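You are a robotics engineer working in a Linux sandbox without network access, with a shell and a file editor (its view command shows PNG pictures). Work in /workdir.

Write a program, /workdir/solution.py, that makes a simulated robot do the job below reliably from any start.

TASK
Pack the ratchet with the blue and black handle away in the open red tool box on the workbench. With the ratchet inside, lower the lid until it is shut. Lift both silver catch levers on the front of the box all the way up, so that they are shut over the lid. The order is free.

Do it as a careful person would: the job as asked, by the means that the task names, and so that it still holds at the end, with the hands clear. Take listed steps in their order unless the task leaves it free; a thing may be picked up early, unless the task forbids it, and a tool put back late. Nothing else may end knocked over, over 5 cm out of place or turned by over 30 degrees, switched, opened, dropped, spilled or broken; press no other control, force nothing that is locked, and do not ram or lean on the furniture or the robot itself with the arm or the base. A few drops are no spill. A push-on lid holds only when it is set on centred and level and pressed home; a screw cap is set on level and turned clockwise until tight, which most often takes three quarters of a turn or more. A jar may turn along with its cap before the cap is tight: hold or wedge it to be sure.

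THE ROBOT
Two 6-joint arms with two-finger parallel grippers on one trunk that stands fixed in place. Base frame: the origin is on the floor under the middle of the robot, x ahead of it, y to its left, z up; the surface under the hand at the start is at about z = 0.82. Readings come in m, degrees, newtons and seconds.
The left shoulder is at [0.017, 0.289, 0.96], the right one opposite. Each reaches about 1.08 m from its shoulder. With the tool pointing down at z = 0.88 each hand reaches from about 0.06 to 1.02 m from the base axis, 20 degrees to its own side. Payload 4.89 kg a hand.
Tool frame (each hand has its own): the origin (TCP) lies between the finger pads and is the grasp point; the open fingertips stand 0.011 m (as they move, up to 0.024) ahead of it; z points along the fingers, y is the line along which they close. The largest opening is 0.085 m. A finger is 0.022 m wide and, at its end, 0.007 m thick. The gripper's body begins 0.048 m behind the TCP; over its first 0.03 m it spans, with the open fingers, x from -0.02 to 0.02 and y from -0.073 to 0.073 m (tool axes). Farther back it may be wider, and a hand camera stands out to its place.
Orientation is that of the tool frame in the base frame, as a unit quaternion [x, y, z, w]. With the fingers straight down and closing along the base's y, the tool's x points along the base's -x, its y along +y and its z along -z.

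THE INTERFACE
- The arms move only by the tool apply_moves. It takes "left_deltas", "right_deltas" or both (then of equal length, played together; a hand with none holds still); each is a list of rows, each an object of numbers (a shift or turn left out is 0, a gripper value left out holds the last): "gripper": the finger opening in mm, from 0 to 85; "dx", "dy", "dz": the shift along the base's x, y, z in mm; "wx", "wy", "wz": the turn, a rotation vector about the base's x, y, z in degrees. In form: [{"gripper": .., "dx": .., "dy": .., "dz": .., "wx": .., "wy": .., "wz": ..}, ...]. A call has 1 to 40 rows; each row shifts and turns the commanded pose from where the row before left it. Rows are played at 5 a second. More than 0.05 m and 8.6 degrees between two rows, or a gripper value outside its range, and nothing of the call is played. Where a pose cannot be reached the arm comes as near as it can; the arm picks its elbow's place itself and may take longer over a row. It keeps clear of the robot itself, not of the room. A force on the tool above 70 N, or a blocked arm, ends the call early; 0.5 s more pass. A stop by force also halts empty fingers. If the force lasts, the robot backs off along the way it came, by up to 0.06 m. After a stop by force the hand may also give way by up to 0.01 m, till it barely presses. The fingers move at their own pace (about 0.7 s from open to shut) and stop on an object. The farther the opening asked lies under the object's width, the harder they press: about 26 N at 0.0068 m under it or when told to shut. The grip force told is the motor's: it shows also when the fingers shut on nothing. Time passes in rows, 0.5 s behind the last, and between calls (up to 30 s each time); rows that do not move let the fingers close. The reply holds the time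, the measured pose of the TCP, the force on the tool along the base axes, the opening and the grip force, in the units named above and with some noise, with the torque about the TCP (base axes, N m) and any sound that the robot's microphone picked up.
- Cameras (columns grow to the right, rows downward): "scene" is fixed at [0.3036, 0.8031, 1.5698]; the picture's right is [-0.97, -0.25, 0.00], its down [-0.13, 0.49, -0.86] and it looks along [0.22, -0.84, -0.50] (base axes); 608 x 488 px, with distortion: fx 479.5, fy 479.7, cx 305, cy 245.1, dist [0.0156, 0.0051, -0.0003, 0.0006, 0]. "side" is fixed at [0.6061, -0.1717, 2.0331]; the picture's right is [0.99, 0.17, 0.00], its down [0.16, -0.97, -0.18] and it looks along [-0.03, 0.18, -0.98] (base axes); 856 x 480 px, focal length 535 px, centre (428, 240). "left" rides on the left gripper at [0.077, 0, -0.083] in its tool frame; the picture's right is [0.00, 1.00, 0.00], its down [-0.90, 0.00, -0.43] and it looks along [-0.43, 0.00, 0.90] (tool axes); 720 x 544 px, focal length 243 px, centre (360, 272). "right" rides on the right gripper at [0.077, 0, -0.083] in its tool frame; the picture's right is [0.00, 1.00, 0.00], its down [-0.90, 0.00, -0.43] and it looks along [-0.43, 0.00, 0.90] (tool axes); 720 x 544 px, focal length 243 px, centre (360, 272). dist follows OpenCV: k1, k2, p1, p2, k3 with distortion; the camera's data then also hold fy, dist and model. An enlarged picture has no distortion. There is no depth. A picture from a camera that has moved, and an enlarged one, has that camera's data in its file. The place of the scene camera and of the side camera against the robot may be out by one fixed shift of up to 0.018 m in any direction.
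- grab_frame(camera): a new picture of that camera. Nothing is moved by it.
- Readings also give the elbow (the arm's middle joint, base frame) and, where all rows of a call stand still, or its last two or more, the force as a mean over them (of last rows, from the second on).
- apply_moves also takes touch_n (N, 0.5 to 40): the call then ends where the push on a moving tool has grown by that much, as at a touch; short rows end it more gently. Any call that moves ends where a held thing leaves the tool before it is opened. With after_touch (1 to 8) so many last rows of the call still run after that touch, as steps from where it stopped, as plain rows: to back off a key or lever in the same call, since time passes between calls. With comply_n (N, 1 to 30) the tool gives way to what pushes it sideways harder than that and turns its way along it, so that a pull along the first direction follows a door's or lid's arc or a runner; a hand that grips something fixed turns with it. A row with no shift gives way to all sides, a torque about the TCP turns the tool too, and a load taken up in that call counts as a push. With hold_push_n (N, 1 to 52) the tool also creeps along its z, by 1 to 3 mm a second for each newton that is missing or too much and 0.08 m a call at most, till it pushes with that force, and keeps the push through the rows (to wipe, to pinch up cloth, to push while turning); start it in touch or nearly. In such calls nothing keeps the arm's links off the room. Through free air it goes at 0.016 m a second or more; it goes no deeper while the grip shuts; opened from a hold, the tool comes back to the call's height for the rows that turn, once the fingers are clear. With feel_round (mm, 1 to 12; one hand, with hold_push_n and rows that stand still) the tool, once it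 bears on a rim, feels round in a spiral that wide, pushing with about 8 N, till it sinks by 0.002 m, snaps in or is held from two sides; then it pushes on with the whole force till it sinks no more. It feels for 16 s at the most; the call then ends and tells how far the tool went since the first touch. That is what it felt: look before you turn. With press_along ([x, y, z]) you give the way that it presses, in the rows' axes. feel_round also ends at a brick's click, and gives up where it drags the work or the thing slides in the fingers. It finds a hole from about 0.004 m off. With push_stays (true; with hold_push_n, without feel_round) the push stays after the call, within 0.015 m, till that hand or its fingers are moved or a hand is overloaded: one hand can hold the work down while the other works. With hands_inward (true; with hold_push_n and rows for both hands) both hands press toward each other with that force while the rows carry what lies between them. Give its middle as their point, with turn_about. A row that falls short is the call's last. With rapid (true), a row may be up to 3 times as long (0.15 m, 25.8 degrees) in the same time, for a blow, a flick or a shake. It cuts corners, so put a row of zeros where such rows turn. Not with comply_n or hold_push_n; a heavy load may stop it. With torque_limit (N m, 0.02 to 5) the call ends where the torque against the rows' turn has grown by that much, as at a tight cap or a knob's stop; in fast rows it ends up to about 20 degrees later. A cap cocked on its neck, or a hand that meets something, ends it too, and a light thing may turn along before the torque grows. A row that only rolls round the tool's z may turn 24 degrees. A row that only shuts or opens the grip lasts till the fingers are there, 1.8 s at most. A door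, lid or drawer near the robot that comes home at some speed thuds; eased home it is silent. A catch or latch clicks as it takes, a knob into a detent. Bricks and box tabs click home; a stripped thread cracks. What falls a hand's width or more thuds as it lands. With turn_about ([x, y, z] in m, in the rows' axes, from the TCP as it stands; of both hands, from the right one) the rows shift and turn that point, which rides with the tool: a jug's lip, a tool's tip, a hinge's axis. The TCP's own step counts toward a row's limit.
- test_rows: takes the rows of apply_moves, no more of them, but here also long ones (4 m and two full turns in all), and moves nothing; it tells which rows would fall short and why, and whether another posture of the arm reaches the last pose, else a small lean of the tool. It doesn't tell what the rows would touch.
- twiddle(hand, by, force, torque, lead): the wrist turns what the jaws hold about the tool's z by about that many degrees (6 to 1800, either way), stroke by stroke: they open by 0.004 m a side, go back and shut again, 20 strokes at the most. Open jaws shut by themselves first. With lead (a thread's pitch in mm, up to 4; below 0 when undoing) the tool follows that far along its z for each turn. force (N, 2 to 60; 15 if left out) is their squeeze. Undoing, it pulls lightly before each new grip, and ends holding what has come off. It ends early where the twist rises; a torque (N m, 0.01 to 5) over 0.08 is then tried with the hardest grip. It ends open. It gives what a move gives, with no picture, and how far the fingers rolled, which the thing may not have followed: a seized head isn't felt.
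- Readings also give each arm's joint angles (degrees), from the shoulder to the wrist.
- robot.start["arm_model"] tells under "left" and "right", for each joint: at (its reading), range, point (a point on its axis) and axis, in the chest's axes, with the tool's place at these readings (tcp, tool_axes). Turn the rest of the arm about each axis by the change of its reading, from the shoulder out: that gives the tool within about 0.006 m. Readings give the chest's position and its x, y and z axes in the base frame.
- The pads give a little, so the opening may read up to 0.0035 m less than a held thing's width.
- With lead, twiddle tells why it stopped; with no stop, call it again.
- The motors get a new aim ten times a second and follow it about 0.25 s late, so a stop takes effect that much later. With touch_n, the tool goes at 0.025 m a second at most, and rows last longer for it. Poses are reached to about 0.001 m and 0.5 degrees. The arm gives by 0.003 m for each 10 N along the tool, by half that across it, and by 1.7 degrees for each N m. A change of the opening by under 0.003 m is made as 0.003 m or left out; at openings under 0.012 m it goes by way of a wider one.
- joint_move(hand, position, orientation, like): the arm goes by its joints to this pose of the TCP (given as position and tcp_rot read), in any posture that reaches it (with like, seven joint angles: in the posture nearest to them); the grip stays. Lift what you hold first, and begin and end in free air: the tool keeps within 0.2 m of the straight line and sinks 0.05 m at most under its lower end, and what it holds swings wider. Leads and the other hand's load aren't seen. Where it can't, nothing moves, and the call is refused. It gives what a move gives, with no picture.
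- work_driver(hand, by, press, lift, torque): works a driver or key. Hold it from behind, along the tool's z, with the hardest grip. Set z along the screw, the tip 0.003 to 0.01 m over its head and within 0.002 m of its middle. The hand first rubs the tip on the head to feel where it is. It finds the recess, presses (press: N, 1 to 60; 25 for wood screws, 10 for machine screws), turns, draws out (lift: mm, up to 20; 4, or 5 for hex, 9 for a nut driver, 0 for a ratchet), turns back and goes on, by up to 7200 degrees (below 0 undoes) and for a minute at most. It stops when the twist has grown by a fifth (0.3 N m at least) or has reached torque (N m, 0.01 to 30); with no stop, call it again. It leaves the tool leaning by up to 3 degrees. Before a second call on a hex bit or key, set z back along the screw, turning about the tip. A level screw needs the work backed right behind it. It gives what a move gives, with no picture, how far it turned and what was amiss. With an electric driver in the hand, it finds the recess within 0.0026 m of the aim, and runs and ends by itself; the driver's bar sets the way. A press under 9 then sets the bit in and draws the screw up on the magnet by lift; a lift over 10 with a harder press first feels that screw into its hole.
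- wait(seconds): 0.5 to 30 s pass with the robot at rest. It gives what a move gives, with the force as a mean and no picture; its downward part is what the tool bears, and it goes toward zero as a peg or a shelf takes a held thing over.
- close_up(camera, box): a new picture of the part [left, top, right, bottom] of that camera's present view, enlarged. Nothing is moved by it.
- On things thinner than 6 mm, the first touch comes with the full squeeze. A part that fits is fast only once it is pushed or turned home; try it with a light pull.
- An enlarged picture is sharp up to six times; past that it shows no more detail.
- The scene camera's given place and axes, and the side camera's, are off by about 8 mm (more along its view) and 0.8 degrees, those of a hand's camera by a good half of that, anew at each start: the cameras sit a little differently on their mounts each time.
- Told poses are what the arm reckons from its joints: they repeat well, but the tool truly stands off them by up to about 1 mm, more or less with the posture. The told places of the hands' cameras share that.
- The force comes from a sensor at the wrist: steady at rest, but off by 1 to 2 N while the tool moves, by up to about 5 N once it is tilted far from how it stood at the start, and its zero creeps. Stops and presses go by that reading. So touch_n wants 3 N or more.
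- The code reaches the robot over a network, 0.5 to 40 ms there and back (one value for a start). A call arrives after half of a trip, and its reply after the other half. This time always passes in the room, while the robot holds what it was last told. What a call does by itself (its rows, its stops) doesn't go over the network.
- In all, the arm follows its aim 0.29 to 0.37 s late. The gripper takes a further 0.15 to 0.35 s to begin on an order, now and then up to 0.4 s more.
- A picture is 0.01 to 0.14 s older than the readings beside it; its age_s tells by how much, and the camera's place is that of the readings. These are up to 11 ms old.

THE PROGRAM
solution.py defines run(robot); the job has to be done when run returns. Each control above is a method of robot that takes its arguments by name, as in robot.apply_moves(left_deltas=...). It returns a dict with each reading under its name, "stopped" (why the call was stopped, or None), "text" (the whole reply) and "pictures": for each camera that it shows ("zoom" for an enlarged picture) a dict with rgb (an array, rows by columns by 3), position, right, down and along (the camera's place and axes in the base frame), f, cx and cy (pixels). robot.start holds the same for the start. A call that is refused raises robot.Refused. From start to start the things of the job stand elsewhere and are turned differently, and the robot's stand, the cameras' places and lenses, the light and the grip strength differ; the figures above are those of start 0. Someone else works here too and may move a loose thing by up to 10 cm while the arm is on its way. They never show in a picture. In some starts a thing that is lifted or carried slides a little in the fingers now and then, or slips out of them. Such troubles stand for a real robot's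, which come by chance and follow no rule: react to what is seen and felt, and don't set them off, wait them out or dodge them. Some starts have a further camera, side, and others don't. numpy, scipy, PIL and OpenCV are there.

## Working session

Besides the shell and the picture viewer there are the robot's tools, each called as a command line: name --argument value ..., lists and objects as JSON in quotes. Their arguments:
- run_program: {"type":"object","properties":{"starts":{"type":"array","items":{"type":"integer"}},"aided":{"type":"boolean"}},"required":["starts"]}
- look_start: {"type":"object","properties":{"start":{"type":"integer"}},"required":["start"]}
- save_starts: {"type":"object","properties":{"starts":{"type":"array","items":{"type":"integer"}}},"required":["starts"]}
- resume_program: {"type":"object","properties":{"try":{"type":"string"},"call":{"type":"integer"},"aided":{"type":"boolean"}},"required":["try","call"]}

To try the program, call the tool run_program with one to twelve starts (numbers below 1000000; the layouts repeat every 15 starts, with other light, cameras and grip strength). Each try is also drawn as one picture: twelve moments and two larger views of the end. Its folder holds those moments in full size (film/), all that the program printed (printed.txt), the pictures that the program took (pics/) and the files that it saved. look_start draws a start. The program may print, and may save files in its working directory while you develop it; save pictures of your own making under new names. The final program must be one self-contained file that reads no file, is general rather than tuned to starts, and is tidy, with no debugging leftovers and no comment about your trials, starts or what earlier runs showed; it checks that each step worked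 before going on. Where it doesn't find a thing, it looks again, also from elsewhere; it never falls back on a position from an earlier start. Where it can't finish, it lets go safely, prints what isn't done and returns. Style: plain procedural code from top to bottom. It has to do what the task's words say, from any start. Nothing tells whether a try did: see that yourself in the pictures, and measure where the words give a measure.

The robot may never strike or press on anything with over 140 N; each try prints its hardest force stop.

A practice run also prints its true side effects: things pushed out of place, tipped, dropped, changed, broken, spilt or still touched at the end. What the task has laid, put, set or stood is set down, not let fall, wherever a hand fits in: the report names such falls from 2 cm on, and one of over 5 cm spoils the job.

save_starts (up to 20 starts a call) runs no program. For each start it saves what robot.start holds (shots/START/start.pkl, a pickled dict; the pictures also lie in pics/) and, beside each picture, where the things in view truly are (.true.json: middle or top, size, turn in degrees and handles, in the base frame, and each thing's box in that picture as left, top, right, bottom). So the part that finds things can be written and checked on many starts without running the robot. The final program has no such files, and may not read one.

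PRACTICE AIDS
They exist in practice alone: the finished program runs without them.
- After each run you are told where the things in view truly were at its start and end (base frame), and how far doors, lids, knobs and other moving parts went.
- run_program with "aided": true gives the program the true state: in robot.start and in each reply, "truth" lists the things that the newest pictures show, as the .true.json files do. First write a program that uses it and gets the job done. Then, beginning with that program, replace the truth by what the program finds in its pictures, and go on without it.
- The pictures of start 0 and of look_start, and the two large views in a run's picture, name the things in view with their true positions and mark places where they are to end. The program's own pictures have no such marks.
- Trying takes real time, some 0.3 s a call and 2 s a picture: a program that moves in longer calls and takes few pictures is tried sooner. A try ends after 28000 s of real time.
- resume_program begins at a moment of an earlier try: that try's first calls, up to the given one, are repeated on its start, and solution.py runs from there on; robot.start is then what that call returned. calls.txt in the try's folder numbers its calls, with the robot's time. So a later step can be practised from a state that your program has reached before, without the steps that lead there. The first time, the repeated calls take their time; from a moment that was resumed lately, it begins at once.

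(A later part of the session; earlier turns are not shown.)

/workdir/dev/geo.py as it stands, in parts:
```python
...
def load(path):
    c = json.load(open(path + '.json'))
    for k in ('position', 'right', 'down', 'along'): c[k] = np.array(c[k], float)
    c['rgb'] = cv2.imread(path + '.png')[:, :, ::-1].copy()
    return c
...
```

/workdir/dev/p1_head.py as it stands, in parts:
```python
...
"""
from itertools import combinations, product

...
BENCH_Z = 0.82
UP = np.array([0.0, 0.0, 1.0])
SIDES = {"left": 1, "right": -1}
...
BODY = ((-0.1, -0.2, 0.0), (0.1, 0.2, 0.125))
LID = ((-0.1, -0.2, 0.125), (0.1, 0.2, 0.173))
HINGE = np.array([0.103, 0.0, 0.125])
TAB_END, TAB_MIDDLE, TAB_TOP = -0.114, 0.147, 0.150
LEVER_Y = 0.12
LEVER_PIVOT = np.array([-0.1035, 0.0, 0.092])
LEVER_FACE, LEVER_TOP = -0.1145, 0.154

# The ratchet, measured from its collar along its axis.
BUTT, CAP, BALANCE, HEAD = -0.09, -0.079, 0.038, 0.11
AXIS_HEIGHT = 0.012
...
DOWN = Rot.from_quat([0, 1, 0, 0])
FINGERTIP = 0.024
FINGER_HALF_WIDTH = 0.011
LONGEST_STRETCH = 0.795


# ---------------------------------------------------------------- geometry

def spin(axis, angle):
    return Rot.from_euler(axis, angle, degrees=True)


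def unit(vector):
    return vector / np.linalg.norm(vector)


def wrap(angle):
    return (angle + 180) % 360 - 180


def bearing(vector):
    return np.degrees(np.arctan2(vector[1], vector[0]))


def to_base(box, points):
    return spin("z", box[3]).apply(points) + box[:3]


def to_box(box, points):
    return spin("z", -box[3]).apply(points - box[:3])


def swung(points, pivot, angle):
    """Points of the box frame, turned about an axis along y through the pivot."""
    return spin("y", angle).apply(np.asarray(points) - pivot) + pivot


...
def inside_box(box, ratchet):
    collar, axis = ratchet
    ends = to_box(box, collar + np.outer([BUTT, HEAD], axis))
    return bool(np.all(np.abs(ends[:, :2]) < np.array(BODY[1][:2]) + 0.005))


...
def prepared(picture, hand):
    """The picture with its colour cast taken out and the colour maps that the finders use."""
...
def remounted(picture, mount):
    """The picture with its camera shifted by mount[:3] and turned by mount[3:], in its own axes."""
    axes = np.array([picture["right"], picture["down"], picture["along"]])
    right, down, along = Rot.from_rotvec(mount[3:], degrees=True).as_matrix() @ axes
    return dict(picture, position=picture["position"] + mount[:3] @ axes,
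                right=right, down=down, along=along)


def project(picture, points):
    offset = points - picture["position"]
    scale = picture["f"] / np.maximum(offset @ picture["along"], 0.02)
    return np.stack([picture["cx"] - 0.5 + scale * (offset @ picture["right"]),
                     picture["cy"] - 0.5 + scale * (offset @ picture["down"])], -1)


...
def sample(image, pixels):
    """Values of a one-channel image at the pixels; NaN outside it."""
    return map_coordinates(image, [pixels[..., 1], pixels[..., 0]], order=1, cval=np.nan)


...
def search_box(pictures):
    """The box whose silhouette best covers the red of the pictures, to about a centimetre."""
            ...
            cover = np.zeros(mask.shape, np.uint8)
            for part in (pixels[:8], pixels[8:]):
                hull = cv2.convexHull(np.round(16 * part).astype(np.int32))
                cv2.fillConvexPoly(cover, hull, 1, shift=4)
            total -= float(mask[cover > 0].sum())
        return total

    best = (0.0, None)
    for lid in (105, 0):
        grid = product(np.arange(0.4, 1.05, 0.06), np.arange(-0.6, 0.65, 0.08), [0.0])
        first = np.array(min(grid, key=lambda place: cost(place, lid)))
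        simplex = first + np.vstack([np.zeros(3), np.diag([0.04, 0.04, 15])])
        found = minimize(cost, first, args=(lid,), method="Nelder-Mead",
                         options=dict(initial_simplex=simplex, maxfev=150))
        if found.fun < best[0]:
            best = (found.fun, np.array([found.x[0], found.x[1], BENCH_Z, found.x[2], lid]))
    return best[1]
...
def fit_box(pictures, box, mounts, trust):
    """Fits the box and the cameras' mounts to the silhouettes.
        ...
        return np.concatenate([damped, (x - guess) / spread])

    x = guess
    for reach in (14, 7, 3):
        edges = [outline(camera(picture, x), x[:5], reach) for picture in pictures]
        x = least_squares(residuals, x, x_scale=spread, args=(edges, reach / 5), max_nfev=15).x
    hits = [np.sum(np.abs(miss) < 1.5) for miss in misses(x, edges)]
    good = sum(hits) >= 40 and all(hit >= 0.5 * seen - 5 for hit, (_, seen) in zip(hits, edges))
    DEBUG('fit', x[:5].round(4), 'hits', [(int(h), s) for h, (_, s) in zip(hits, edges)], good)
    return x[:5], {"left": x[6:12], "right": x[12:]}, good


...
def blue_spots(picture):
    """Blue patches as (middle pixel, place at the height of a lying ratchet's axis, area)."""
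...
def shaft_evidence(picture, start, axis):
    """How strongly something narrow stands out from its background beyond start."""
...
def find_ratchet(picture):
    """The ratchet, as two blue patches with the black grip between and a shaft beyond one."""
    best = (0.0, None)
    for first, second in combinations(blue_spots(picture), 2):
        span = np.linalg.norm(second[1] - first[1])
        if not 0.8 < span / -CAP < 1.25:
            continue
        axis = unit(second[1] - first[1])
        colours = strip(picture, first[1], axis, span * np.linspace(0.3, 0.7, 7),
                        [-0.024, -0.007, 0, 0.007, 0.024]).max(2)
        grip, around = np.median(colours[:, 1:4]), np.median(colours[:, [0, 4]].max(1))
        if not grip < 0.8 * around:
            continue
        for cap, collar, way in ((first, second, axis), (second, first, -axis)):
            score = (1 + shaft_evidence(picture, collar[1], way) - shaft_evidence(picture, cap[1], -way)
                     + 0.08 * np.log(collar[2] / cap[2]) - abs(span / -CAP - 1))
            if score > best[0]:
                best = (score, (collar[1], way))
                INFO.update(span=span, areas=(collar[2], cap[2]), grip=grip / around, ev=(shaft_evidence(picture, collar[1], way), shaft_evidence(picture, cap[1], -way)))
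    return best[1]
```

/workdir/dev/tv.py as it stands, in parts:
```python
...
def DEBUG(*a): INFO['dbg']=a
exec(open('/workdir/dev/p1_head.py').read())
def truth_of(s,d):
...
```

```bash
cd /workdir && python3 - <<'EOF'
s=open('dev/p1_head.py').read()
s=s.replace("BUTT, CAP, BALANCE, HEAD = -0.09, -0.079, 0.038, 0.11","BUTT, CAP, BALANCE, HEAD = -0.09, -0.082, 0.038, 0.11")
s=s.replace("for h, (_, s) in zip(hits, edges)], good)","for h, (_, s) in zip(hits, edges)], good)  #DBG")
s=s.replace("shaft_evidence(picture, cap[1], -way)))\n    return best[1]","shaft_evidence(picture, cap[1], -way)))  #DBG\n    return best[1]")
s=s.replace('''TAB_END, TAB_MIDDLE, TAB_TOP = -0.114, 0.147, 0.150
LEVER_Y = 0.12
LEVER_PIVOT = np.array([-0.1035, 0.0, 0.092])
LEVER_FACE, LEVER_TOP = -0.1145, 0.154
''','''LID_OPEN = 105
TAB_END, TAB_MIDDLE, TAB_TOP = -0.114, 0.147, 0.150
LEVER_Y = 0.12
LEVER_PIVOT = np.array([-0.1035, 0.0, 0.092])
LEVER_FACE, LEVER_TIP = -0.1145, -0.167
# Its front, back and left walls and its left lever, hanging open; the right half is the same.
OBSTACLES = [((-0.1, 0.0, 0.0), (-0.097, 0.2, 0.125)), ((0.097, 0.0, 0.0), (0.106, 0.2, 0.125)),
             ((-0.1, 0.197, 0.0), (0.1, 0.2, 0.125)), ((LEVER_TIP, 0.104, 0.068), (-0.1, 0.136, 0.115))]
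''')
s=s.replace('''FINGER_HALF_WIDTH = 0.011
LONGEST_STRETCH = 0.795
''','''FINGER_HALF_WIDTH = 0.011
# Linkage, palm, body, camera, camera mount and wrist, in the tool frame.
HAND_PARTS = [((-0.02, -0.073, -0.078), (0.02, 0.073, -0.048)),
              ((-0.04, -0.071, -0.1), (0.04, 0.071, -0.078)),
              ((-0.04, -0.045, -0.2), (0.04, 0.045, -0.1)),
              ((0.04, -0.015, -0.125), (0.1, 0.015, -0.075)),
              ((-0.056, -0.02, -0.118), (-0.03, 0.02, -0.078)),
              ((-0.06, -0.06, -0.3), (0.06, 0.06, -0.19))]
TOOL_LENGTH, WRIST_LINK, ARM_OFFSET = 0.242, 0.1, 0.134
LONGEST_STRETCH, WIDEST_ROLL = 0.8, 168
TRAVEL_Z = BENCH_Z + 0.215
''')
s=s.replace("for lid in (105, 0):","for lid in (LID_OPEN, 0):")
open('dev/p1_head.py','w').write(s)
EOF
cat > dev/p2_tail.py <<'EOF'


def lever_is_up(picture, box, side):
    """Whether something that is not red covers the seam and the lid where a shut lever lies."""
    points = [(LEVER_FACE, side * LEVER_Y + y, z)
              for y, z in product((-0.007, 0, 0.007), (0.12, 0.125, 0.143, 0.147))]
    red = sample(picture["red"], project(picture, to_base(box, np.array(points))))
    DEBUG('lever', side, red.round(2))  #DBG
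    return np.mean(red < 0.2) > 0.8


# ---------------------------------------------------------------- poses and ways

def at_box(box, point, heading=0, lean=0):
    """A pose in the box frame: fingers down, turned by heading, then leaned towards the hinge."""
    return to_base(box, point), spin("z", box[3]) * spin("y", -lean) * spin("z", heading) * DOWN


def raised(pose, height):
    return pose[0] + height * UP, pose[1]


def backed(pose, distance):
    return pose[0] - distance * pose[1].apply(UP), pose[1]


def aloft(pose):
    return raised(pose, max(0.0, TRAVEL_Z - pose[0][2]))


def apart(first, second):
    """Distance and angle between two poses."""
    return np.linalg.norm(first[0] - second[0]), np.degrees((first[1] * second[1].inv()).magnitude())


def arm_shape(job, hand, pose):
    """The stretch from shoulder to wrist, the arm's bearing and the wrist's roll at a pose."""
    x, y, z = pose[1].as_matrix().T
    wrist = pose[0] - TOOL_LENGTH * z - job["shoulders"][hand]
    slant = np.arcsin(min(1.0, ARM_OFFSET / np.hypot(*wrist[:2])))
    azimuth = bearing(wrist) + SIDES[hand] * np.degrees(slant)
    link = unit(np.cross(z, spin("z", azimuth).apply([0, 1, 0])))
    stretch = np.sqrt(max(0.0, np.sum((wrist - WRIST_LINK * link) ** 2) - ARM_OFFSET ** 2))
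    return stretch, azimuth, bearing([-link @ x, link @ y])


def route(job, hand, start, end):
    """A way from start to end above the things on the bench, within the wrist's range of roll."""
    if np.linalg.norm((end[0] - start[0])[:2]) < 0.015 and apart(start, end)[1] < 10:
        return [end]
    states = []
    for pose in (aloft(start), aloft(end)):
        turn = pose[1] * DOWN.inv()
        azimuth = arm_shape(job, hand, pose)[1]
        heading = azimuth + wrap(2 * bearing(turn.as_quat()[[3, 2]]) - azimuth)
        states.append([*pose[0], *(turn * spin("z", -heading)).as_rotvec(), heading])
    return [(state[:3], Rot.from_rotvec(state[3:6]) * spin("z", state[6]) * DOWN)
            for state in np.linspace(*states, 5)] + [end]


def rows_through(start, way, step, turn):
    rows = []
    for first, second in zip([start] + way, way):
        distance, angle = apart(first, second)
        count = int(np.ceil(max(distance / step, angle / turn) - 0.01))
        change = np.r_[1000 * (second[0] - first[0]), (second[1] * first[1].inv()).as_rotvec(degrees=True)]
        rows += [dict(zip(("dx", "dy", "dz", "wx", "wy", "wz"), (change / count).tolist()))
                 for _ in range(count)]
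    return rows or [{"dz": 0.0}]


def in_reach(job, hand, way):
    shapes = np.array([arm_shape(job, hand, pose) for pose in way])
    return shapes[:, 0].max() < LONGEST_STRETCH and np.abs(shapes[:, 2]).max() < WIDEST_ROLL


def hand_points(opening):
    """Points that fill the hand, a centimetre apart, in the tool frame."""
    fingers = [((-x, -opening / 2 - y, back), (x, opening / 2 + y, front)) for x, y, back, front in
               ((FINGER_HALF_WIDTH, 0.008, 0.012, FINGERTIP), (FINGER_HALF_WIDTH, 0.015, -0.012, 0.012),
                (0.02, 0.037, -0.048, -0.012))]
    grids = [np.meshgrid(*[np.linspace(a, b, int((b - a) / 0.01) + 2) for a, b in zip(*part)])
             for part in HAND_PARTS + fingers]
    return np.vstack([np.stack(grid, -1).reshape(-1, 3) for grid in grids])


def clear_of_box(box, way, opening, margin):
    """Whether the hand keeps the margin from the walls, the open levers and the lid at each pose."""
    points = hand_points(opening)
    for position, rotation in way:
        local = to_box(box, position + rotation.apply(points))
        local[:, 1] = np.abs(local[:, 1])
        for cloud, part in [(local, part) for part in OBSTACLES] + [(swung(local, HINGE, -box[4]), LID)]:
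            if np.linalg.norm(cloud - np.clip(cloud, *part), axis=1).min() < margin:
                return False
    return True


# ---------------------------------------------------------------- moving and looking

def pose_of(job, hand):
    return np.array(job["now"][hand + "_position"]), Rot.from_quat(job["now"][hand + "_tcp_rot"])


def opening_of(job, hand):
    return job["now"][hand + "_opening"]


def move(job, hand, way, step=0.04, turn=7.0, opening=None, **options):
    """Takes the hand along the way. Returns whether it arrived without being stopped."""
    rows = rows_through(pose_of(job, hand), way, step, turn)
    if opening is not None:
        rows[0]["gripper"] = 1000 * opening
    job["hand"] = hand
    for first in range(0, len(rows), 40):
        job["now"] = job["robot"].apply_moves(**{hand + "_deltas": rows[first:first + 40]}, **options)
        MOVED(job, hand, way)  #DBG
        if job["now"]["stopped"]:
            return False
    distance, angle = apart(pose_of(job, hand), way[-1])
    return distance < 0.008 and angle < 4


def set_fingers(job, hand, opening):
    """Opens or shuts the fingers on the spot. Returns the opening that they come to."""
    job["now"] = job["robot"].apply_moves(**{hand + "_deltas": [{"gripper": 1000 * opening}] * 3})
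    DEBUG('fingers', hand, opening, opening_of(job, hand), job["now"][hand + "_force"], SOUND(job))  #DBG
    return opening_of(job, hand)


def travel(job, hand, pose, **options):
    return move(job, hand, route(job, hand, pose_of(job, hand), pose), **options)


def park(job, hand):
    rest = np.array([0.36, 0.54 * SIDES[hand], BENCH_Z + 0.43]), DOWN
    return apart(pose_of(job, hand), rest)[0] < 0.02 or travel(job, hand, rest)


def make_room(job, hand):
    """Parks the other hand."""
    return park(job, "right" if hand == "left" else "left")


def can_go(job, hand, way):
    """Whether the hand can travel to the start of the way and follow it, the other hand parked."""
    if not in_reach(job, hand, way) or not make_room(job, hand):
        return False
    start = pose_of(job, hand)
    thinned = way[:-1:len(way) // 25 + 1] + way[-1:]
    rows = rows_through(start, route(job, hand, start, way[0]) + thinned, 2.0, 180.0)
    text = job["robot"].test_rows(**{hand + "_deltas": rows})["text"]
    DEBUG('test', hand, len(rows), text[:200]) if "every row" not in text else None  #DBG
    return "every row is in reach" in text


def snapshot(job, hand):
    reply = job["robot"].grab_frame(camera=hand)  #DBG
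    TRUTH(reply)  #DBG
    return prepared(reply["pictures"][hand], hand)  #DBG
    return prepared(job["robot"].grab_frame(camera=hand)["pictures"][hand], hand)


def look(job, hand):
    return remounted(snapshot(job, hand), job["mounts"][hand])


def lookouts(job):
    """Takes the hands in turn to places that overlook the bench, and yields the one to look with."""
    for hand, x, y, heading in (("right", 0.42, -0.18, 0), ("left", 0.5, 0.12, 0), ("left", 0.6, 0.1, -80),
                                ("right", 0.5, -0.3, 80), ("left", 0.42, 0.35, 0), ("right", 0.42, -0.5, 0)):
        pose = np.array([x, y, BENCH_Z + 0.42]), spin("z", heading) * DOWN
        if can_go(job, hand, [pose]) and travel(job, hand, pose):
            yield hand


# ---------------------------------------------------------------- keeping track of the box

def place_box(job, pictures, trust):
    """Updates the box from the pictures, searching anew if it is not where it was."""
    for search in (False, True):
        box = search_box(pictures) if search else job["box"]
        if box is not None:
            box, mounts, good = fit_box(pictures, box, job["mounts"], trust)
            if good:
                job["box"], job["mounts"] = box, mounts
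                BOXERR(job)  #DBG
                return True
    return False


def survey(job):
    """Finds the box, then measures it and the cameras' mounts from three sides."""
    pictures = [prepared(job["robot"].start["pictures"][hand], hand) for hand in SIDES]
    if not (place_box(job, pictures, 1)
            or any(place_box(job, [snapshot(job, hand)], 1) for hand in lookouts(job))):
        return False
    views = [at_box(job["box"], point, heading) for point, heading in
             (((-0.14, 0.2, 0.36), -70), ((-0.2, 0.03, 0.36), 0), ((-0.16, -0.06, 0.36), 75))]
    hand = next((hand for hand in SIDES if can_go(job, hand, views)), None)
    if hand is None:
        return False
    closer = [snapshot(job, hand) for view in views if travel(job, hand, view)]
    return len(closer) > 1 and (place_box(job, pictures + closer, 1) or place_box(job, closer, 1))


def view_box(job, hand):
    """Measures the box anew from in front. Returns the picture, or None if that fails."""
    for point, heading, lean in (((-0.24, 0.0, 0.3), 0, 15), ((-0.2, 0.15 * SIDES[hand], 0.4), 0, 0)):
        view = at_box(job["box"], point, heading, lean)
        if can_go(job, hand, [view]) and travel(job, hand, view):
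            picture = snapshot(job, hand)
            if place_box(job, [picture], 10):
                return remounted(picture, job["mounts"][hand])
    return None


# ---------------------------------------------------------------- the ratchet

def locate_ratchet(job):
    """Looks for the ratchet from where the hands are, and then from elsewhere."""
    for hand in chain(sorted(SIDES, key=lambda hand: hand != job["hand"]), lookouts(job)):
        ratchet = find_ratchet(look(job, hand))
        RATERR(ratchet)  #DBG
        if ratchet is not None:
            return ratchet
    return None


def hold_pose(ratchet, grasp):
    """The pose in which the fingers take the lying ratchet, their tips just off the surface."""
    collar, axis = ratchet
    rotation = spin("z", bearing(axis)) * grasp["tilt"] * DOWN
    x, y, z = rotation.as_matrix().T
    position = collar + grasp["along"] * axis - 0.014 * z
    position[2] = (BENCH_Z + 0.0035 - FINGERTIP * z[2] + FINGER_HALF_WIDTH * abs(x[2])
                   + (grasp["opening"] / 2 + 0.004) * abs(y[2]))
    return position, rotation


def approach_way(ratchet, grasp):
    hold = hold_pose(ratchet, grasp)
    return [aloft(backed(hold, 0.13))] + [backed(hold, gap) for gap in (0.13, 0.1, 0.075, 0.05, 0.025, 0)]


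def grasps(job, ratchet):
    """Ways to take the ratchet: balanced and upright ones first, by the nearer hand."""
    found = []
    for hand, along, flip, pitch, roll in product(SIDES, (BALANCE, 0.07, -0.03, -0.07), (0, 180),
                                                  (0, 15, -15, 30, -30), (0, 12, -12)):
        grasp = {"hand": hand, "along": along, "opening": 0.045 if along != BALANCE or roll == 0 else 0.035,
                 "tilt": spin("x", roll) * spin("y", pitch) * spin("z", flip)}
        hold = hold_pose(ratchet, grasp)
        cost = (1000 * (along != BALANCE) + abs(pitch) + 2.5 * abs(roll) - 100 * SIDES[hand] * (hold[0][1] + 0.05)
                + 0.05 * abs(arm_shape(job, hand, hold)[2]))
        found.append((cost, grasp))
    return [grasp for _, grasp in sorted(found, key=lambda item: item[0])]


def lift_way(box, ratchet, grasp):
    """Out from under the levers if need be, then up, and in from the edge of the bench."""
    hold = hold_pose(ratchet, grasp)
    ends = to_box(box, ratchet[0] + np.outer([BUTT, HEAD], ratchet[1]))
    forward = spin("z", box[3]).apply([1, 0, 0])
    in_front = np.abs(ends[:, 1]).min() < 0.22 and ends[:, 0].min() < BODY[0][0]
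    out = max(0.0, ends[:, 0].max() - LEVER_TIP + 0.03) if in_front else 0.0
    low = hold[0] + 0.015 * UP - out * forward, hold[1]
    high = aloft((low[0] + np.clip(-0.34 - ends[:, 0].mean(), 0, 0.1) * forward, hold[1]))
    return [raised(hold, 0.015)] + [(point, hold[1]) for point in np.linspace(low[0], high[0], 5)]


def lay_way(job, start, grasp):
    """From start to above the box, and in two more poses down to its floor. None if there is no room."""
    box, hand = job["box"], grasp["hand"]
    options = []
    for turn, x, y, lean in product((90, -90), (0, 0.02, -0.02), (0, 0.05, -0.05), (0, 12, 24)):
        axis = spin("z", box[3] + turn).apply([1, 0, 0])
        collar = to_base(box, (x, y, AXIS_HEIGHT)) - (BUTT + HEAD) / 2 * axis
        goal = raised(hold_pose((collar, axis), grasp), 0.001)
        above = aloft((goal[0], Rot.from_rotvec(-lean * np.sign(turn) * axis, degrees=True) * goal[1]))
        roll = arm_shape(job, hand, goal)[2] - arm_shape(job, hand, start)[2]
        options.append((lean + 500 * abs(x) + 100 * abs(y) + 0.1 * abs(roll), above, goal))
    for _, above, goal in sorted(options, key=lambda option: option[0]):
        way = route(job, hand, start, above) + [raised(goal, 0.06), goal]
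        if in_reach(job, hand, way) and clear_of_box(box, way[::-1], grasp["opening"], 0.015):
            return way
    return None


def shift_way(box, ratchet, grasp):
    """A short low way to the middle of the box if the ratchet is in it, or else away from the box."""
    hold = hold_pose(ratchet, grasp)
    middle = ratchet[0] + (BUTT + HEAD) / 2 * ratchet[1]
    spot = to_base(box, (0, 0, 0) if inside_box(box, ratchet) else (-0.32, -0.05, 0))
    shift = (spot - middle) * [1, 1, 0]
    goal = hold[0] + shift * min(1.0, 0.1 / np.linalg.norm(shift)), hold[1]
    height = 0.03 if grasp["along"] == BALANCE else 0.003
    return [raised(hold, height), raised(goal, height), goal]


def plan_move(job, ratchet):
    """A grasp that fits and the way to take with it, or None."""
    box = job["box"]
    for grasp in grasps(job, ratchet):
        approach = approach_way(ratchet, grasp)
        if not (in_reach(job, grasp["hand"], approach)
                and clear_of_box(box, approach[::-1], grasp["opening"], 0.007)):
            continue
        carry = grasp["along"] == BALANCE and not inside_box(box, ratchet)
        way = (lift_way if carry else shift_way)(box, ratchet, grasp)
        onward = lay_way(job, way[-1], grasp) if carry else []
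        if (onward is not None and clear_of_box(box, way, grasp["opening"], 0.007)
                and can_go(job, grasp["hand"], approach + way + onward)):
            DEBUG('plan', grasp["hand"], grasp["along"], grasp["tilt"].as_euler('XYZ', degrees=True).round(), carry)  #DBG
            return grasp, way, carry
    return None


def holding(job, hand):
    return opening_of(job, hand) > 0.006


def take_hold(job, ratchet, grasp):
    """Comes down on the ratchet, looking twice on the way, and grips it. Returns whether that worked."""
    hand = grasp["hand"]
    if not travel(job, hand, backed(hold_pose(ratchet, grasp), 0.13), opening=grasp["opening"]):
        return False
    for gap in (0.06, 0.0):
        seen = find_ratchet(look(job, hand))
        RATERR(seen)  #DBG
        if seen is None or np.linalg.norm(seen[0] - ratchet[0]) > 0.015 or seen[1] @ ratchet[1] < 0.98:
            return False
        ratchet = seen
        hold = hold_pose(ratchet, grasp)
        if not move(job, hand, [backed(hold, 0.06), backed(hold, gap)], step=0.02, touch_n=6):
            return False
    width = set_fingers(job, hand, 0)
    if grasp["along"] != BALANCE:
        return holding(job, hand)
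    collars = [np.linalg.norm(place - ratchet[0]) for _, place, _ in blue_spots(look(job, hand))]
    DEBUG('collar', np.round(collars, 4))  #DBG
    return 0.009 < width < 0.02 and min(collars, default=1.0) < 0.015


def let_go(job, hand, opening):
    """Opens the fingers and takes the hand back and up."""
    set_fingers(job, hand, opening)
    here = pose_of(job, hand)
    back = backed(here, np.clip(TRAVEL_Z - here[0][2], 0, 0.1))
    return move(job, hand, [back, aloft(back)], step=0.025)


def set_down(job, hand, goal):
    """Lowers the ratchet until it lies. Returns whether it came to rest at the goal's height."""
    move(job, hand, [goal], step=0.01, touch_n=6)
    return holding(job, hand) and pose_of(job, hand)[0][2] < goal[0][2] + 0.012


def lay_in_box(job, grasp):
    """Carries the lifted ratchet over the box, checks the box's place, and sets the ratchet down."""
    hand = grasp["hand"]
    for _ in range(3):
        way = lay_way(job, pose_of(job, hand), grasp)
        if way is None or not move(job, hand, way[:-2], step=0.03):
            return False
        before = job["box"]
        if not place_box(job, [snapshot(job, hand)], 10):
            view_box(job, hand)
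        elif np.linalg.norm(job["box"][:2] - before[:2]) < 0.01 and abs(job["box"][3] - before[3]) < 4:
            if move(job, hand, way[-2:-1], step=0.02) and set_down(job, hand, way[-1]):
                return True
            move(job, hand, way[-3:-2], step=0.02)
        if not holding(job, hand):
            return False
    return False


def move_ratchet(job, ratchet, plan):
    """Follows the plan. Returns whether the ratchet was lifted and set down in the box."""
    grasp, way, carry = plan
    hand = grasp["hand"]
    laid = False
    if take_hold(job, ratchet, grasp):
        hold = pose_of(job, hand)
        if carry:
            laid = move(job, hand, way, step=0.025) and lay_in_box(job, grasp)
        else:
            laid = move(job, hand, way[:-1], step=0.01) and set_down(job, hand, way[-1])
        if not laid and holding(job, hand):
            travel(job, hand, raised(hold, 0.06), step=0.025)
            set_down(job, hand, hold)
    let_go(job, hand, grasp["opening"])
    return laid and grasp["along"] == BALANCE


def pack_ratchet(job):
    laid = False
    for _ in range(14):
        ratchet = locate_ratchet(job)
        if ratchet is None:
            return False
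        if laid and inside_box(job["box"], ratchet):
            return True
        plan = plan_move(job, ratchet)
        if plan is None:
            return inside_box(job["box"], ratchet)
        laid = move_ratchet(job, ratchet, plan)
    return False


# ---------------------------------------------------------------- the lid

def hook_pose(box, heading, angle, pitch, gap=0.0):
    """The open hand, pitch below level, with its far finger behind the tab of the lid at this angle."""
    position, rotation = at_box(box, swung((TAB_END, 0, TAB_TOP), HINGE, angle), heading, 90 - pitch)
    depth = min(0.01 / np.cos(np.radians(angle - pitch)), 0.016)
    inward = rotation.apply([0, np.sign(heading), 0])
    return position + (depth - 0.0224) * rotation.apply(UP) + (HOOK_OPENING / 2 - gap) * inward, rotation


def pinch_pose(box, heading, angle, pitch):
    """The hand, pitch below level, with its fingertips on the tab of the lid at this angle."""
    return backed(at_box(box, swung((TAB_END, 0, TAB_MIDDLE), HINGE, angle), heading, 90 - pitch), 0.013)


def lid_ways(box, hand, first_pitch, last_pitch):
    """Ways to come behind the tab, to draw the lid to its balance, to lower it, and to ease it home."""
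    heading = 90 * SIDES[hand]
    behind = hook_pose(box, heading, LID_OPEN, first_pitch, 0.005)
    draw = [hook_pose(box, heading, angle, pitch)
            for angle, pitch in np.linspace((LID_OPEN, first_pitch), (78, last_pitch), 10)]
    lower, home = ([pinch_pose(box, heading, angle, np.clip(angle, 15, last_pitch)) for angle in angles]
                   for angles in (np.r_[72.5:15:-2.5, 15:3:-1], np.linspace(3.75, 0, 16)))
    return [backed(behind, 0.08), behind], draw, lower, home


def lower_lid(job, hand, ways):
    """Hooks the lid by its tab, pinches the tab at the lid's balance and takes the lid down."""
    come, draw, lower, home = ways
    if not travel(job, hand, come[0], opening=HOOK_OPENING):
        return
    if (move(job, hand, come[1:], step=0.01, touch_n=6) and move(job, hand, draw)
            and 0.003 < set_fingers(job, hand, 0) < 0.012 and move(job, hand, lower)):
        move(job, hand, home, touch_n=6)
        job["box"][4] = 0
    set_fingers(job, hand, max(0.026, opening_of(job, hand)))
    move(job, hand, [backed(pose_of(job, hand), 0.07)], step=0.015)


def shut_lid(job):
    for attempt in range(4):
        if all(view_box(job, hand) is None for hand in SIDES):
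            return False
        if job["box"][4] < 60 or attempt == 3:
            return abs(job["box"][4]) < 5
        for hand, pitches in product(SIDES, ((55, 76), (50, 70), (42, 64))):
            ways = lid_ways(job["box"], hand, *pitches)
            if can_go(job, hand, sum(ways, [])):
                DEBUG('lid', hand, pitches)  #DBG
                lower_lid(job, hand, ways)
                break
    return False


# ---------------------------------------------------------------- the catches

def lever_ways(box, side):
    """Ways for the edge of the shut fingertips to come under a lever and to follow it up."""
    come = [(-0.22, 0, 0.2), (-0.19, 0, 0.075)]
    under = [(-0.175, 0, 0.055), (-0.15, 0, 0.052)]
    swing = [swung((LEVER_FACE, 0, 0.142), LEVER_PIVOT, -angle) for angle in np.linspace(110, 2, 19)]
    ways = []
    for points in (come, under + swing):
        poses = [at_box(box, np.add(point, (0, side * LEVER_Y, 0)), 0, 48) for point in points]
        ways.append([(position - rotation.apply([-FINGER_HALF_WIDTH, 0, FINGERTIP]), rotation)
                     for position, rotation in poses])
    return ways


def shut_catch(job, side):
    """Lifts one lever until it is up against the lid, and checks it in a picture."""
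    for _ in range(3):
        come, swing = lever_ways(job["box"], side)
        hand = next((hand for hand in SIDES if can_go(job, hand, come + swing)), None)
        if hand is None:
            return False
        lifted = False
        if travel(job, hand, come[0], opening=0) and move(job, hand, come[1:], step=0.02):
            lifted = move(job, hand, swing, step=0.006, touch_n=6) or "click" in job["now"]["text"]
        move(job, hand, [backed(pose_of(job, hand), 0.07)], step=0.02)
        picture = view_box(job, hand)
        if lifted and picture is not None and lever_is_up(picture, job["box"], side):
            return True
    return False


# ---------------------------------------------------------------- the job

def run(robot):
    start = robot.start
    shoulders = {hand: np.array(start["chest position"])
                 + np.array(start["arm_model"][hand]["point"][0]) @ np.array(start["chest axes"])
                 for hand in SIDES}
    job = {"robot": robot, "now": start, "hand": "right", "box": None, "shoulders": shoulders,
           "mounts": {hand: np.zeros(6) for hand in SIDES}}
    TRUTH(start)  #DBG
    to_do = ["put the ratchet in the box", "shut the lid", "shut the left catch", "shut the right catch"]
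    try:
        if survey(job) and pack_ratchet(job):
            to_do.remove("put the ratchet in the box")
            if shut_lid(job):
                to_do.remove("shut the lid")
                for name, side in SIDES.items():
                    if shut_catch(job, side):
                        to_do.remove(f"shut the {name} catch")
        for hand in SIDES:
            park(job, hand)
    except robot.Refused as refusal:
        print("The robot refused a call:", refusal)
    print("Not done: " + ", ".join(to_do) + "." if to_do else "The ratchet is packed and the box is latched.")
EOF
cat > dev/dbg.py <<'EOF'

INFO = {}
LAST = {}
def DEBUG(*a): print(*a)
def SOUND(job): return [l for l in job["now"]["text"].split("\n") if "heard" in l]
def TRUTH(reply):
    for t in reply.get("truth") or []:
        LAST[t["name"]] = t
def MOVED(job, hand, way):
    n = job["now"]; d, a = apart(pose_of(job, hand), way[-1])
    if n["stopped"] or SOUND(job) or d > 0.003 or a > 1.5 or np.linalg.norm(n[hand + "_force"]) > 5:
        print("  moved", hand, "t", n["t"], n[hand + "_position"], "off %.4f %.1f" % (d, a), "F", n[hand + "_force"], "w", n[hand + "_opening"], (n["stopped"] or "")[:75], SOUND(job))
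def BOXERR(job):
    l, r = LAST.get("left tool box catch"), LAST.get("right tool box catch")
    if l and r:
        a, b = np.array(l["pivot"]), np.array(r["pivot"])
        e = to_box(job["box"], (a + b) / 2) - LEVER_PIVOT
        print("  box err mm", (1000 * e).round(1), "yaw %.2f" % (job["box"][3] - bearing(a - b) + 90), "lid %.1f" % job["box"][4], [v["now"] for v in LAST.values() if "now" in v])
def RATERR(r):
    t = LAST.get("ratchet")
    if r is None or t is None:
        print("  ratchet", r if r is None else (r[0].round(3), round(bearing(r[1]))), t and (t["centre"], t["yaw"], t["tilt"])); return
    ax = spin("z", t["yaw"]).apply([1, 0, 0]); d = r[0] - t["centre"]
    print("  ratchet", r[0].round(3), "err along %.1f across %.1f yaw %.1f" % (1000 * d @ ax + 9, 1000 * d @ np.cross(UP, ax), wrap(bearing(r[1]) - t["yaw"])), "tilt", t["tilt"], "span %.3f" % INFO["span"], np.round(INFO["ev"], 2))
EOF
cat > dev/build.py <<'EOF'
import sys
src=open('/workdir/dev/p1_head.py').read()+open('/workdir/dev/p2_tail.py').read()
if 'final' in sys.argv:
    src=''.join(l for l in src.splitlines(True) if '#DBG' not in l)
else:
    src+=open('/workdir/dev/dbg.py').read()
compile(src,'s','exec')
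open('/workdir/solution.py','w').write(src)
print(len(src.splitlines()),'lines; longest',max(len(l) for l in src.splitlines() if '#DBG' not in l))
EOF
sed -i 's/^from itertools import combinations, product/from itertools import chain, combinations, product/; s/^TRAVEL_Z = BENCH_Z + 0.215/TRAVEL_Z = BENCH_Z + 0.215\nHOOK_OPENING = 0.045/' dev/p1_head.py
python3 dev/build.py
cat > dev/tplan.py <<'EOF'
import pickle, json, time, sys
exec(open('/workdir/solution.py').read())
def truth_of(s,d):
    T={}
    for c in d['pictures']:
        for o in json.load(open(f'/workdir/shots/{s}/pics/000_{c}.true.json'))['things']: T[o['name']]=o
    return T
def can_go(job,hand,way): return in_reach(job,hand,way)
def setup(s):
    d=pickle.load(open(f'/workdir/shots/{s}/start.pkl','rb')); T=truth_of(s,d)
    sh={h: np.array(d["chest position"])+np.array(d["arm_model"][h]["point"][0])@np.array(d["chest axes"]) for h in SIDES}
    job=dict(now=d,shoulders=sh,box=np.array([*T['tool box']['top'][:2],.82,T['tool box']['yaw']-90,105]))
    ax=spin('z',T['ratchet']['yaw']).apply([1,0,0]); c=np.array(T['ratchet']['centre'])-0.009*ax; c[2]=.832
    return job,(c,ax),d,T
if __name__=='__main__':
  for s in range(15):
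    job,r,d,T=setup(s)
    print('==',s,job['box'].round(3),to_box(job['box'],r[0]).round(3),T['ratchet']['yaw'],[ (np.round(arm_shape(job,h,pose_of(job,h))[1:],1),d[h+'_joint angles'][::6]) for h in SIDES] if s<2 else '')
    t=time.time(); p=plan_move(job,r); t=time.time()-t
    w=lay_way(job,p[1][-1],p[0])
    print('   %.2fs'%t,'goal',to_box(job['box'],w[-1][0]).round(3),'lean',round(apart(w[-3],w[-1])[1]),'stretch %.3f'%max(arm_shape(job,p[0]['hand'],q)[0] for q in w), 'lid',[round(max(arm_shape(job,'left',q)[0] for q in sum(lid_ways(job['box'],'left',*P),[])),3) for P in ((55, 76), (50, 70), (42, 64))])
  job,r,d,T=setup(0)
  b=job['box']; h=hook_pose(b,90,105,55,0.005); print(to_box(b,h[0]), to_box(b,hook_pose(b,-90,105,55,0.005)[0]))
  P=np.radians(55); print(swung((TAB_END,0,TAB_TOP),HINGE,105)+np.array([np.cos(P),0,-np.sin(P)])*(0.01556-0.02235)-np.array([np.sin(P),0,np.cos(P)])*(0.0225-0.005))
EOF
python3 dev/tplan.py
```

```text
861 lines; longest 231
== 0 [6.80e-01 8.00e-02 8.20e-01 0.00e+00 1.05e+02] [-0.328 -0.25   0.012] 106.0 [(array([-18.3, -18.1]), [18.3, 18.1]), (array([29.5, 29.5]), [29.5, 29.5])]
plan right 0.038 [-0.  0.  0.] True
   0.14s goal [0.    0.028 0.028] lean 0 stretch 0.772 lid [np.float64(0.73), np.float64(0.703), np.float64(0.677)]
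== 1 [  0.73   0.18   0.82   0.   105.  ] [-0.366 -0.132  0.012] -165.0 [(array([2.2, 2.2]), [-2.2, -2.2]), (array([33.6, 33.6]), [33.6, 33.5])]
plan left 0.038 [ -0.   0. 180.] True
   0.18s goal [ 0.    -0.028  0.028] lean 0 stretch 0.687 lid [np.float64(0.733), np.float64(0.705), np.float64(0.678)]
== 2 [  0.73   0.13   0.82   0.   105.  ] [-0.403 -0.218  0.012] 39.0 
plan right 0.038 [-0.  0.  0.] True
   0.19s goal [0.    0.028 0.028] lean 12 stretch 0.798 lid [np.float64(0.748), np.float64(0.721), np.float64(0.694)]
== 3 [7.30e-01 8.00e-02 8.20e-01 0.00e+00 1.05e+02] [-0.251 -0.178  0.012] -128.0 
plan right 0.038 [ -0.   0. 180.] True
   0.18s goal [ 0.    -0.028  0.028] lean 0 stretch 0.776 lid [np.float64(0.767), np.float64(0.74), np.float64(0.714)]
== 4 [  0.68   0.18   0.82   0.   105.  ] [-0.203 -0.139  0.012] -119.0 
plan left 0.038 [ -0.   0. 180.] True
   0.19s goal [ 0.    -0.028  0.028] lean 0 stretch 0.645 lid [np.float64(0.694), np.float64(0.667), np.float64(0.639)]
== 5 [6.54e-01 1.04e-01 8.20e-01 2.00e+00 1.05e+02] [-0.379 -0.154  0.012] 113.0 
plan left 0.038 [ -0.   0. 180.] True
   0.19s goal [-0.     0.028  0.028] lean 0 stretch 0.631 lid [np.float64(0.701), np.float64(0.675), np.float64(0.649)]
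== 6 [  0.78   0.13   0.82   0.   105.  ] [-0.308 -0.394  0.012] -179.0 
plan right 0.038 [ -0.   0. 180.] True
   0.23s goal [ 0.    -0.078  0.028] lean 12 stretch 0.774 lid [np.float64(0.788), np.float64(0.76), np.float64(0.735)]
== 7 [  0.741   0.165   0.82   -6.    105.   ] [-0.234 -0.542  0.012] -38.0 
plan right 0.038 [-0.  0.  0.] True
   0.20s goal [ 0.    -0.078  0.028] lean 0 stretch 0.798 lid [np.float64(0.746), np.float64(0.717), np.float64(0.69)]
== 8 [7.30e-01 8.00e-02 8.20e-01 0.00e+00 1.05e+02] [-0.281 -0.322  0.012] 18.0 
plan right 0.038 [-0.  0.  0.] True
   0.19s goal [ 0.    -0.022  0.028] lean 0 stretch 0.779 lid [np.float64(0.767), np.float64(0.74), np.float64(0.714)]
== 9 [  0.73   0.13   0.82   0.   105.  ] [-0.247 -0.452  0.012] -132.0 
plan right 0.038 [ -0.   0. 180.] True
   0.19s goal [ 0.    -0.078  0.028] lean 0 stretch 0.776 lid [np.float64(0.749), np.float64(0.721), np.float64(0.694)]
== 10 [6.80e-01 8.00e-02 8.20e-01 0.00e+00 1.05e+02] [-0.379 -0.162  0.012] 132.0 
plan left 0.038 [ -0.   0. 180.] True
   0.18s goal [0.    0.028 0.028] lean 0 stretch 0.662 lid [np.float64(0.73), np.float64(0.703), np.float64(0.677)]
== 11 [6.80e-01 8.00e-02 8.20e-01 0.00e+00 1.05e+02] [-0.237 -0.312  0.012] -83.0 
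plan right 0.038 [-0.  0.  0.] True
   0.17s goal [ 0.    -0.028  0.028] lean 0 stretch 0.739 lid [np.float64(0.73), np.float64(0.703), np.float64(0.677)]
== 12 [6.29e-01 1.02e-01 8.20e-01 5.00e+00 1.05e+02] [-0.298 -0.191  0.012] -85.0 
plan right 0.038 [ -0.   0. 180.] True
   0.18s goal [ 0.    -0.028  0.028] lean 0 stretch 0.717 lid [np.float64(0.685), np.float64(0.659), np.float64(0.634)]
== 13 [  0.73   0.18   0.82   0.   105.  ] [-0.331 -0.375  0.012] -45.0 
plan right 0.038 [-0.  0.  0.] True
   0.20s goal [ 0.    -0.028  0.028] lean 12 stretch 0.794 lid [np.float64(0.733), np.float64(0.705), np.float64(0.678)]
== 14 [  0.68   0.13   0.82   0.   105.  ] [-0.228 -0.115  0.012] -65.0 
plan left -0.07 [-0.  0.  0.] False
   0.44s goal [0.    0.08  0.028] lean 0 stretch 0.627 lid [np.float64(0.711), np.float64(0.684), np.float64(0.657)]
[0.16505187 0.         0.3237031 ] [0.16505187 0.         0.3237031 ]
[0.16508213 0.         0.32365988]
```

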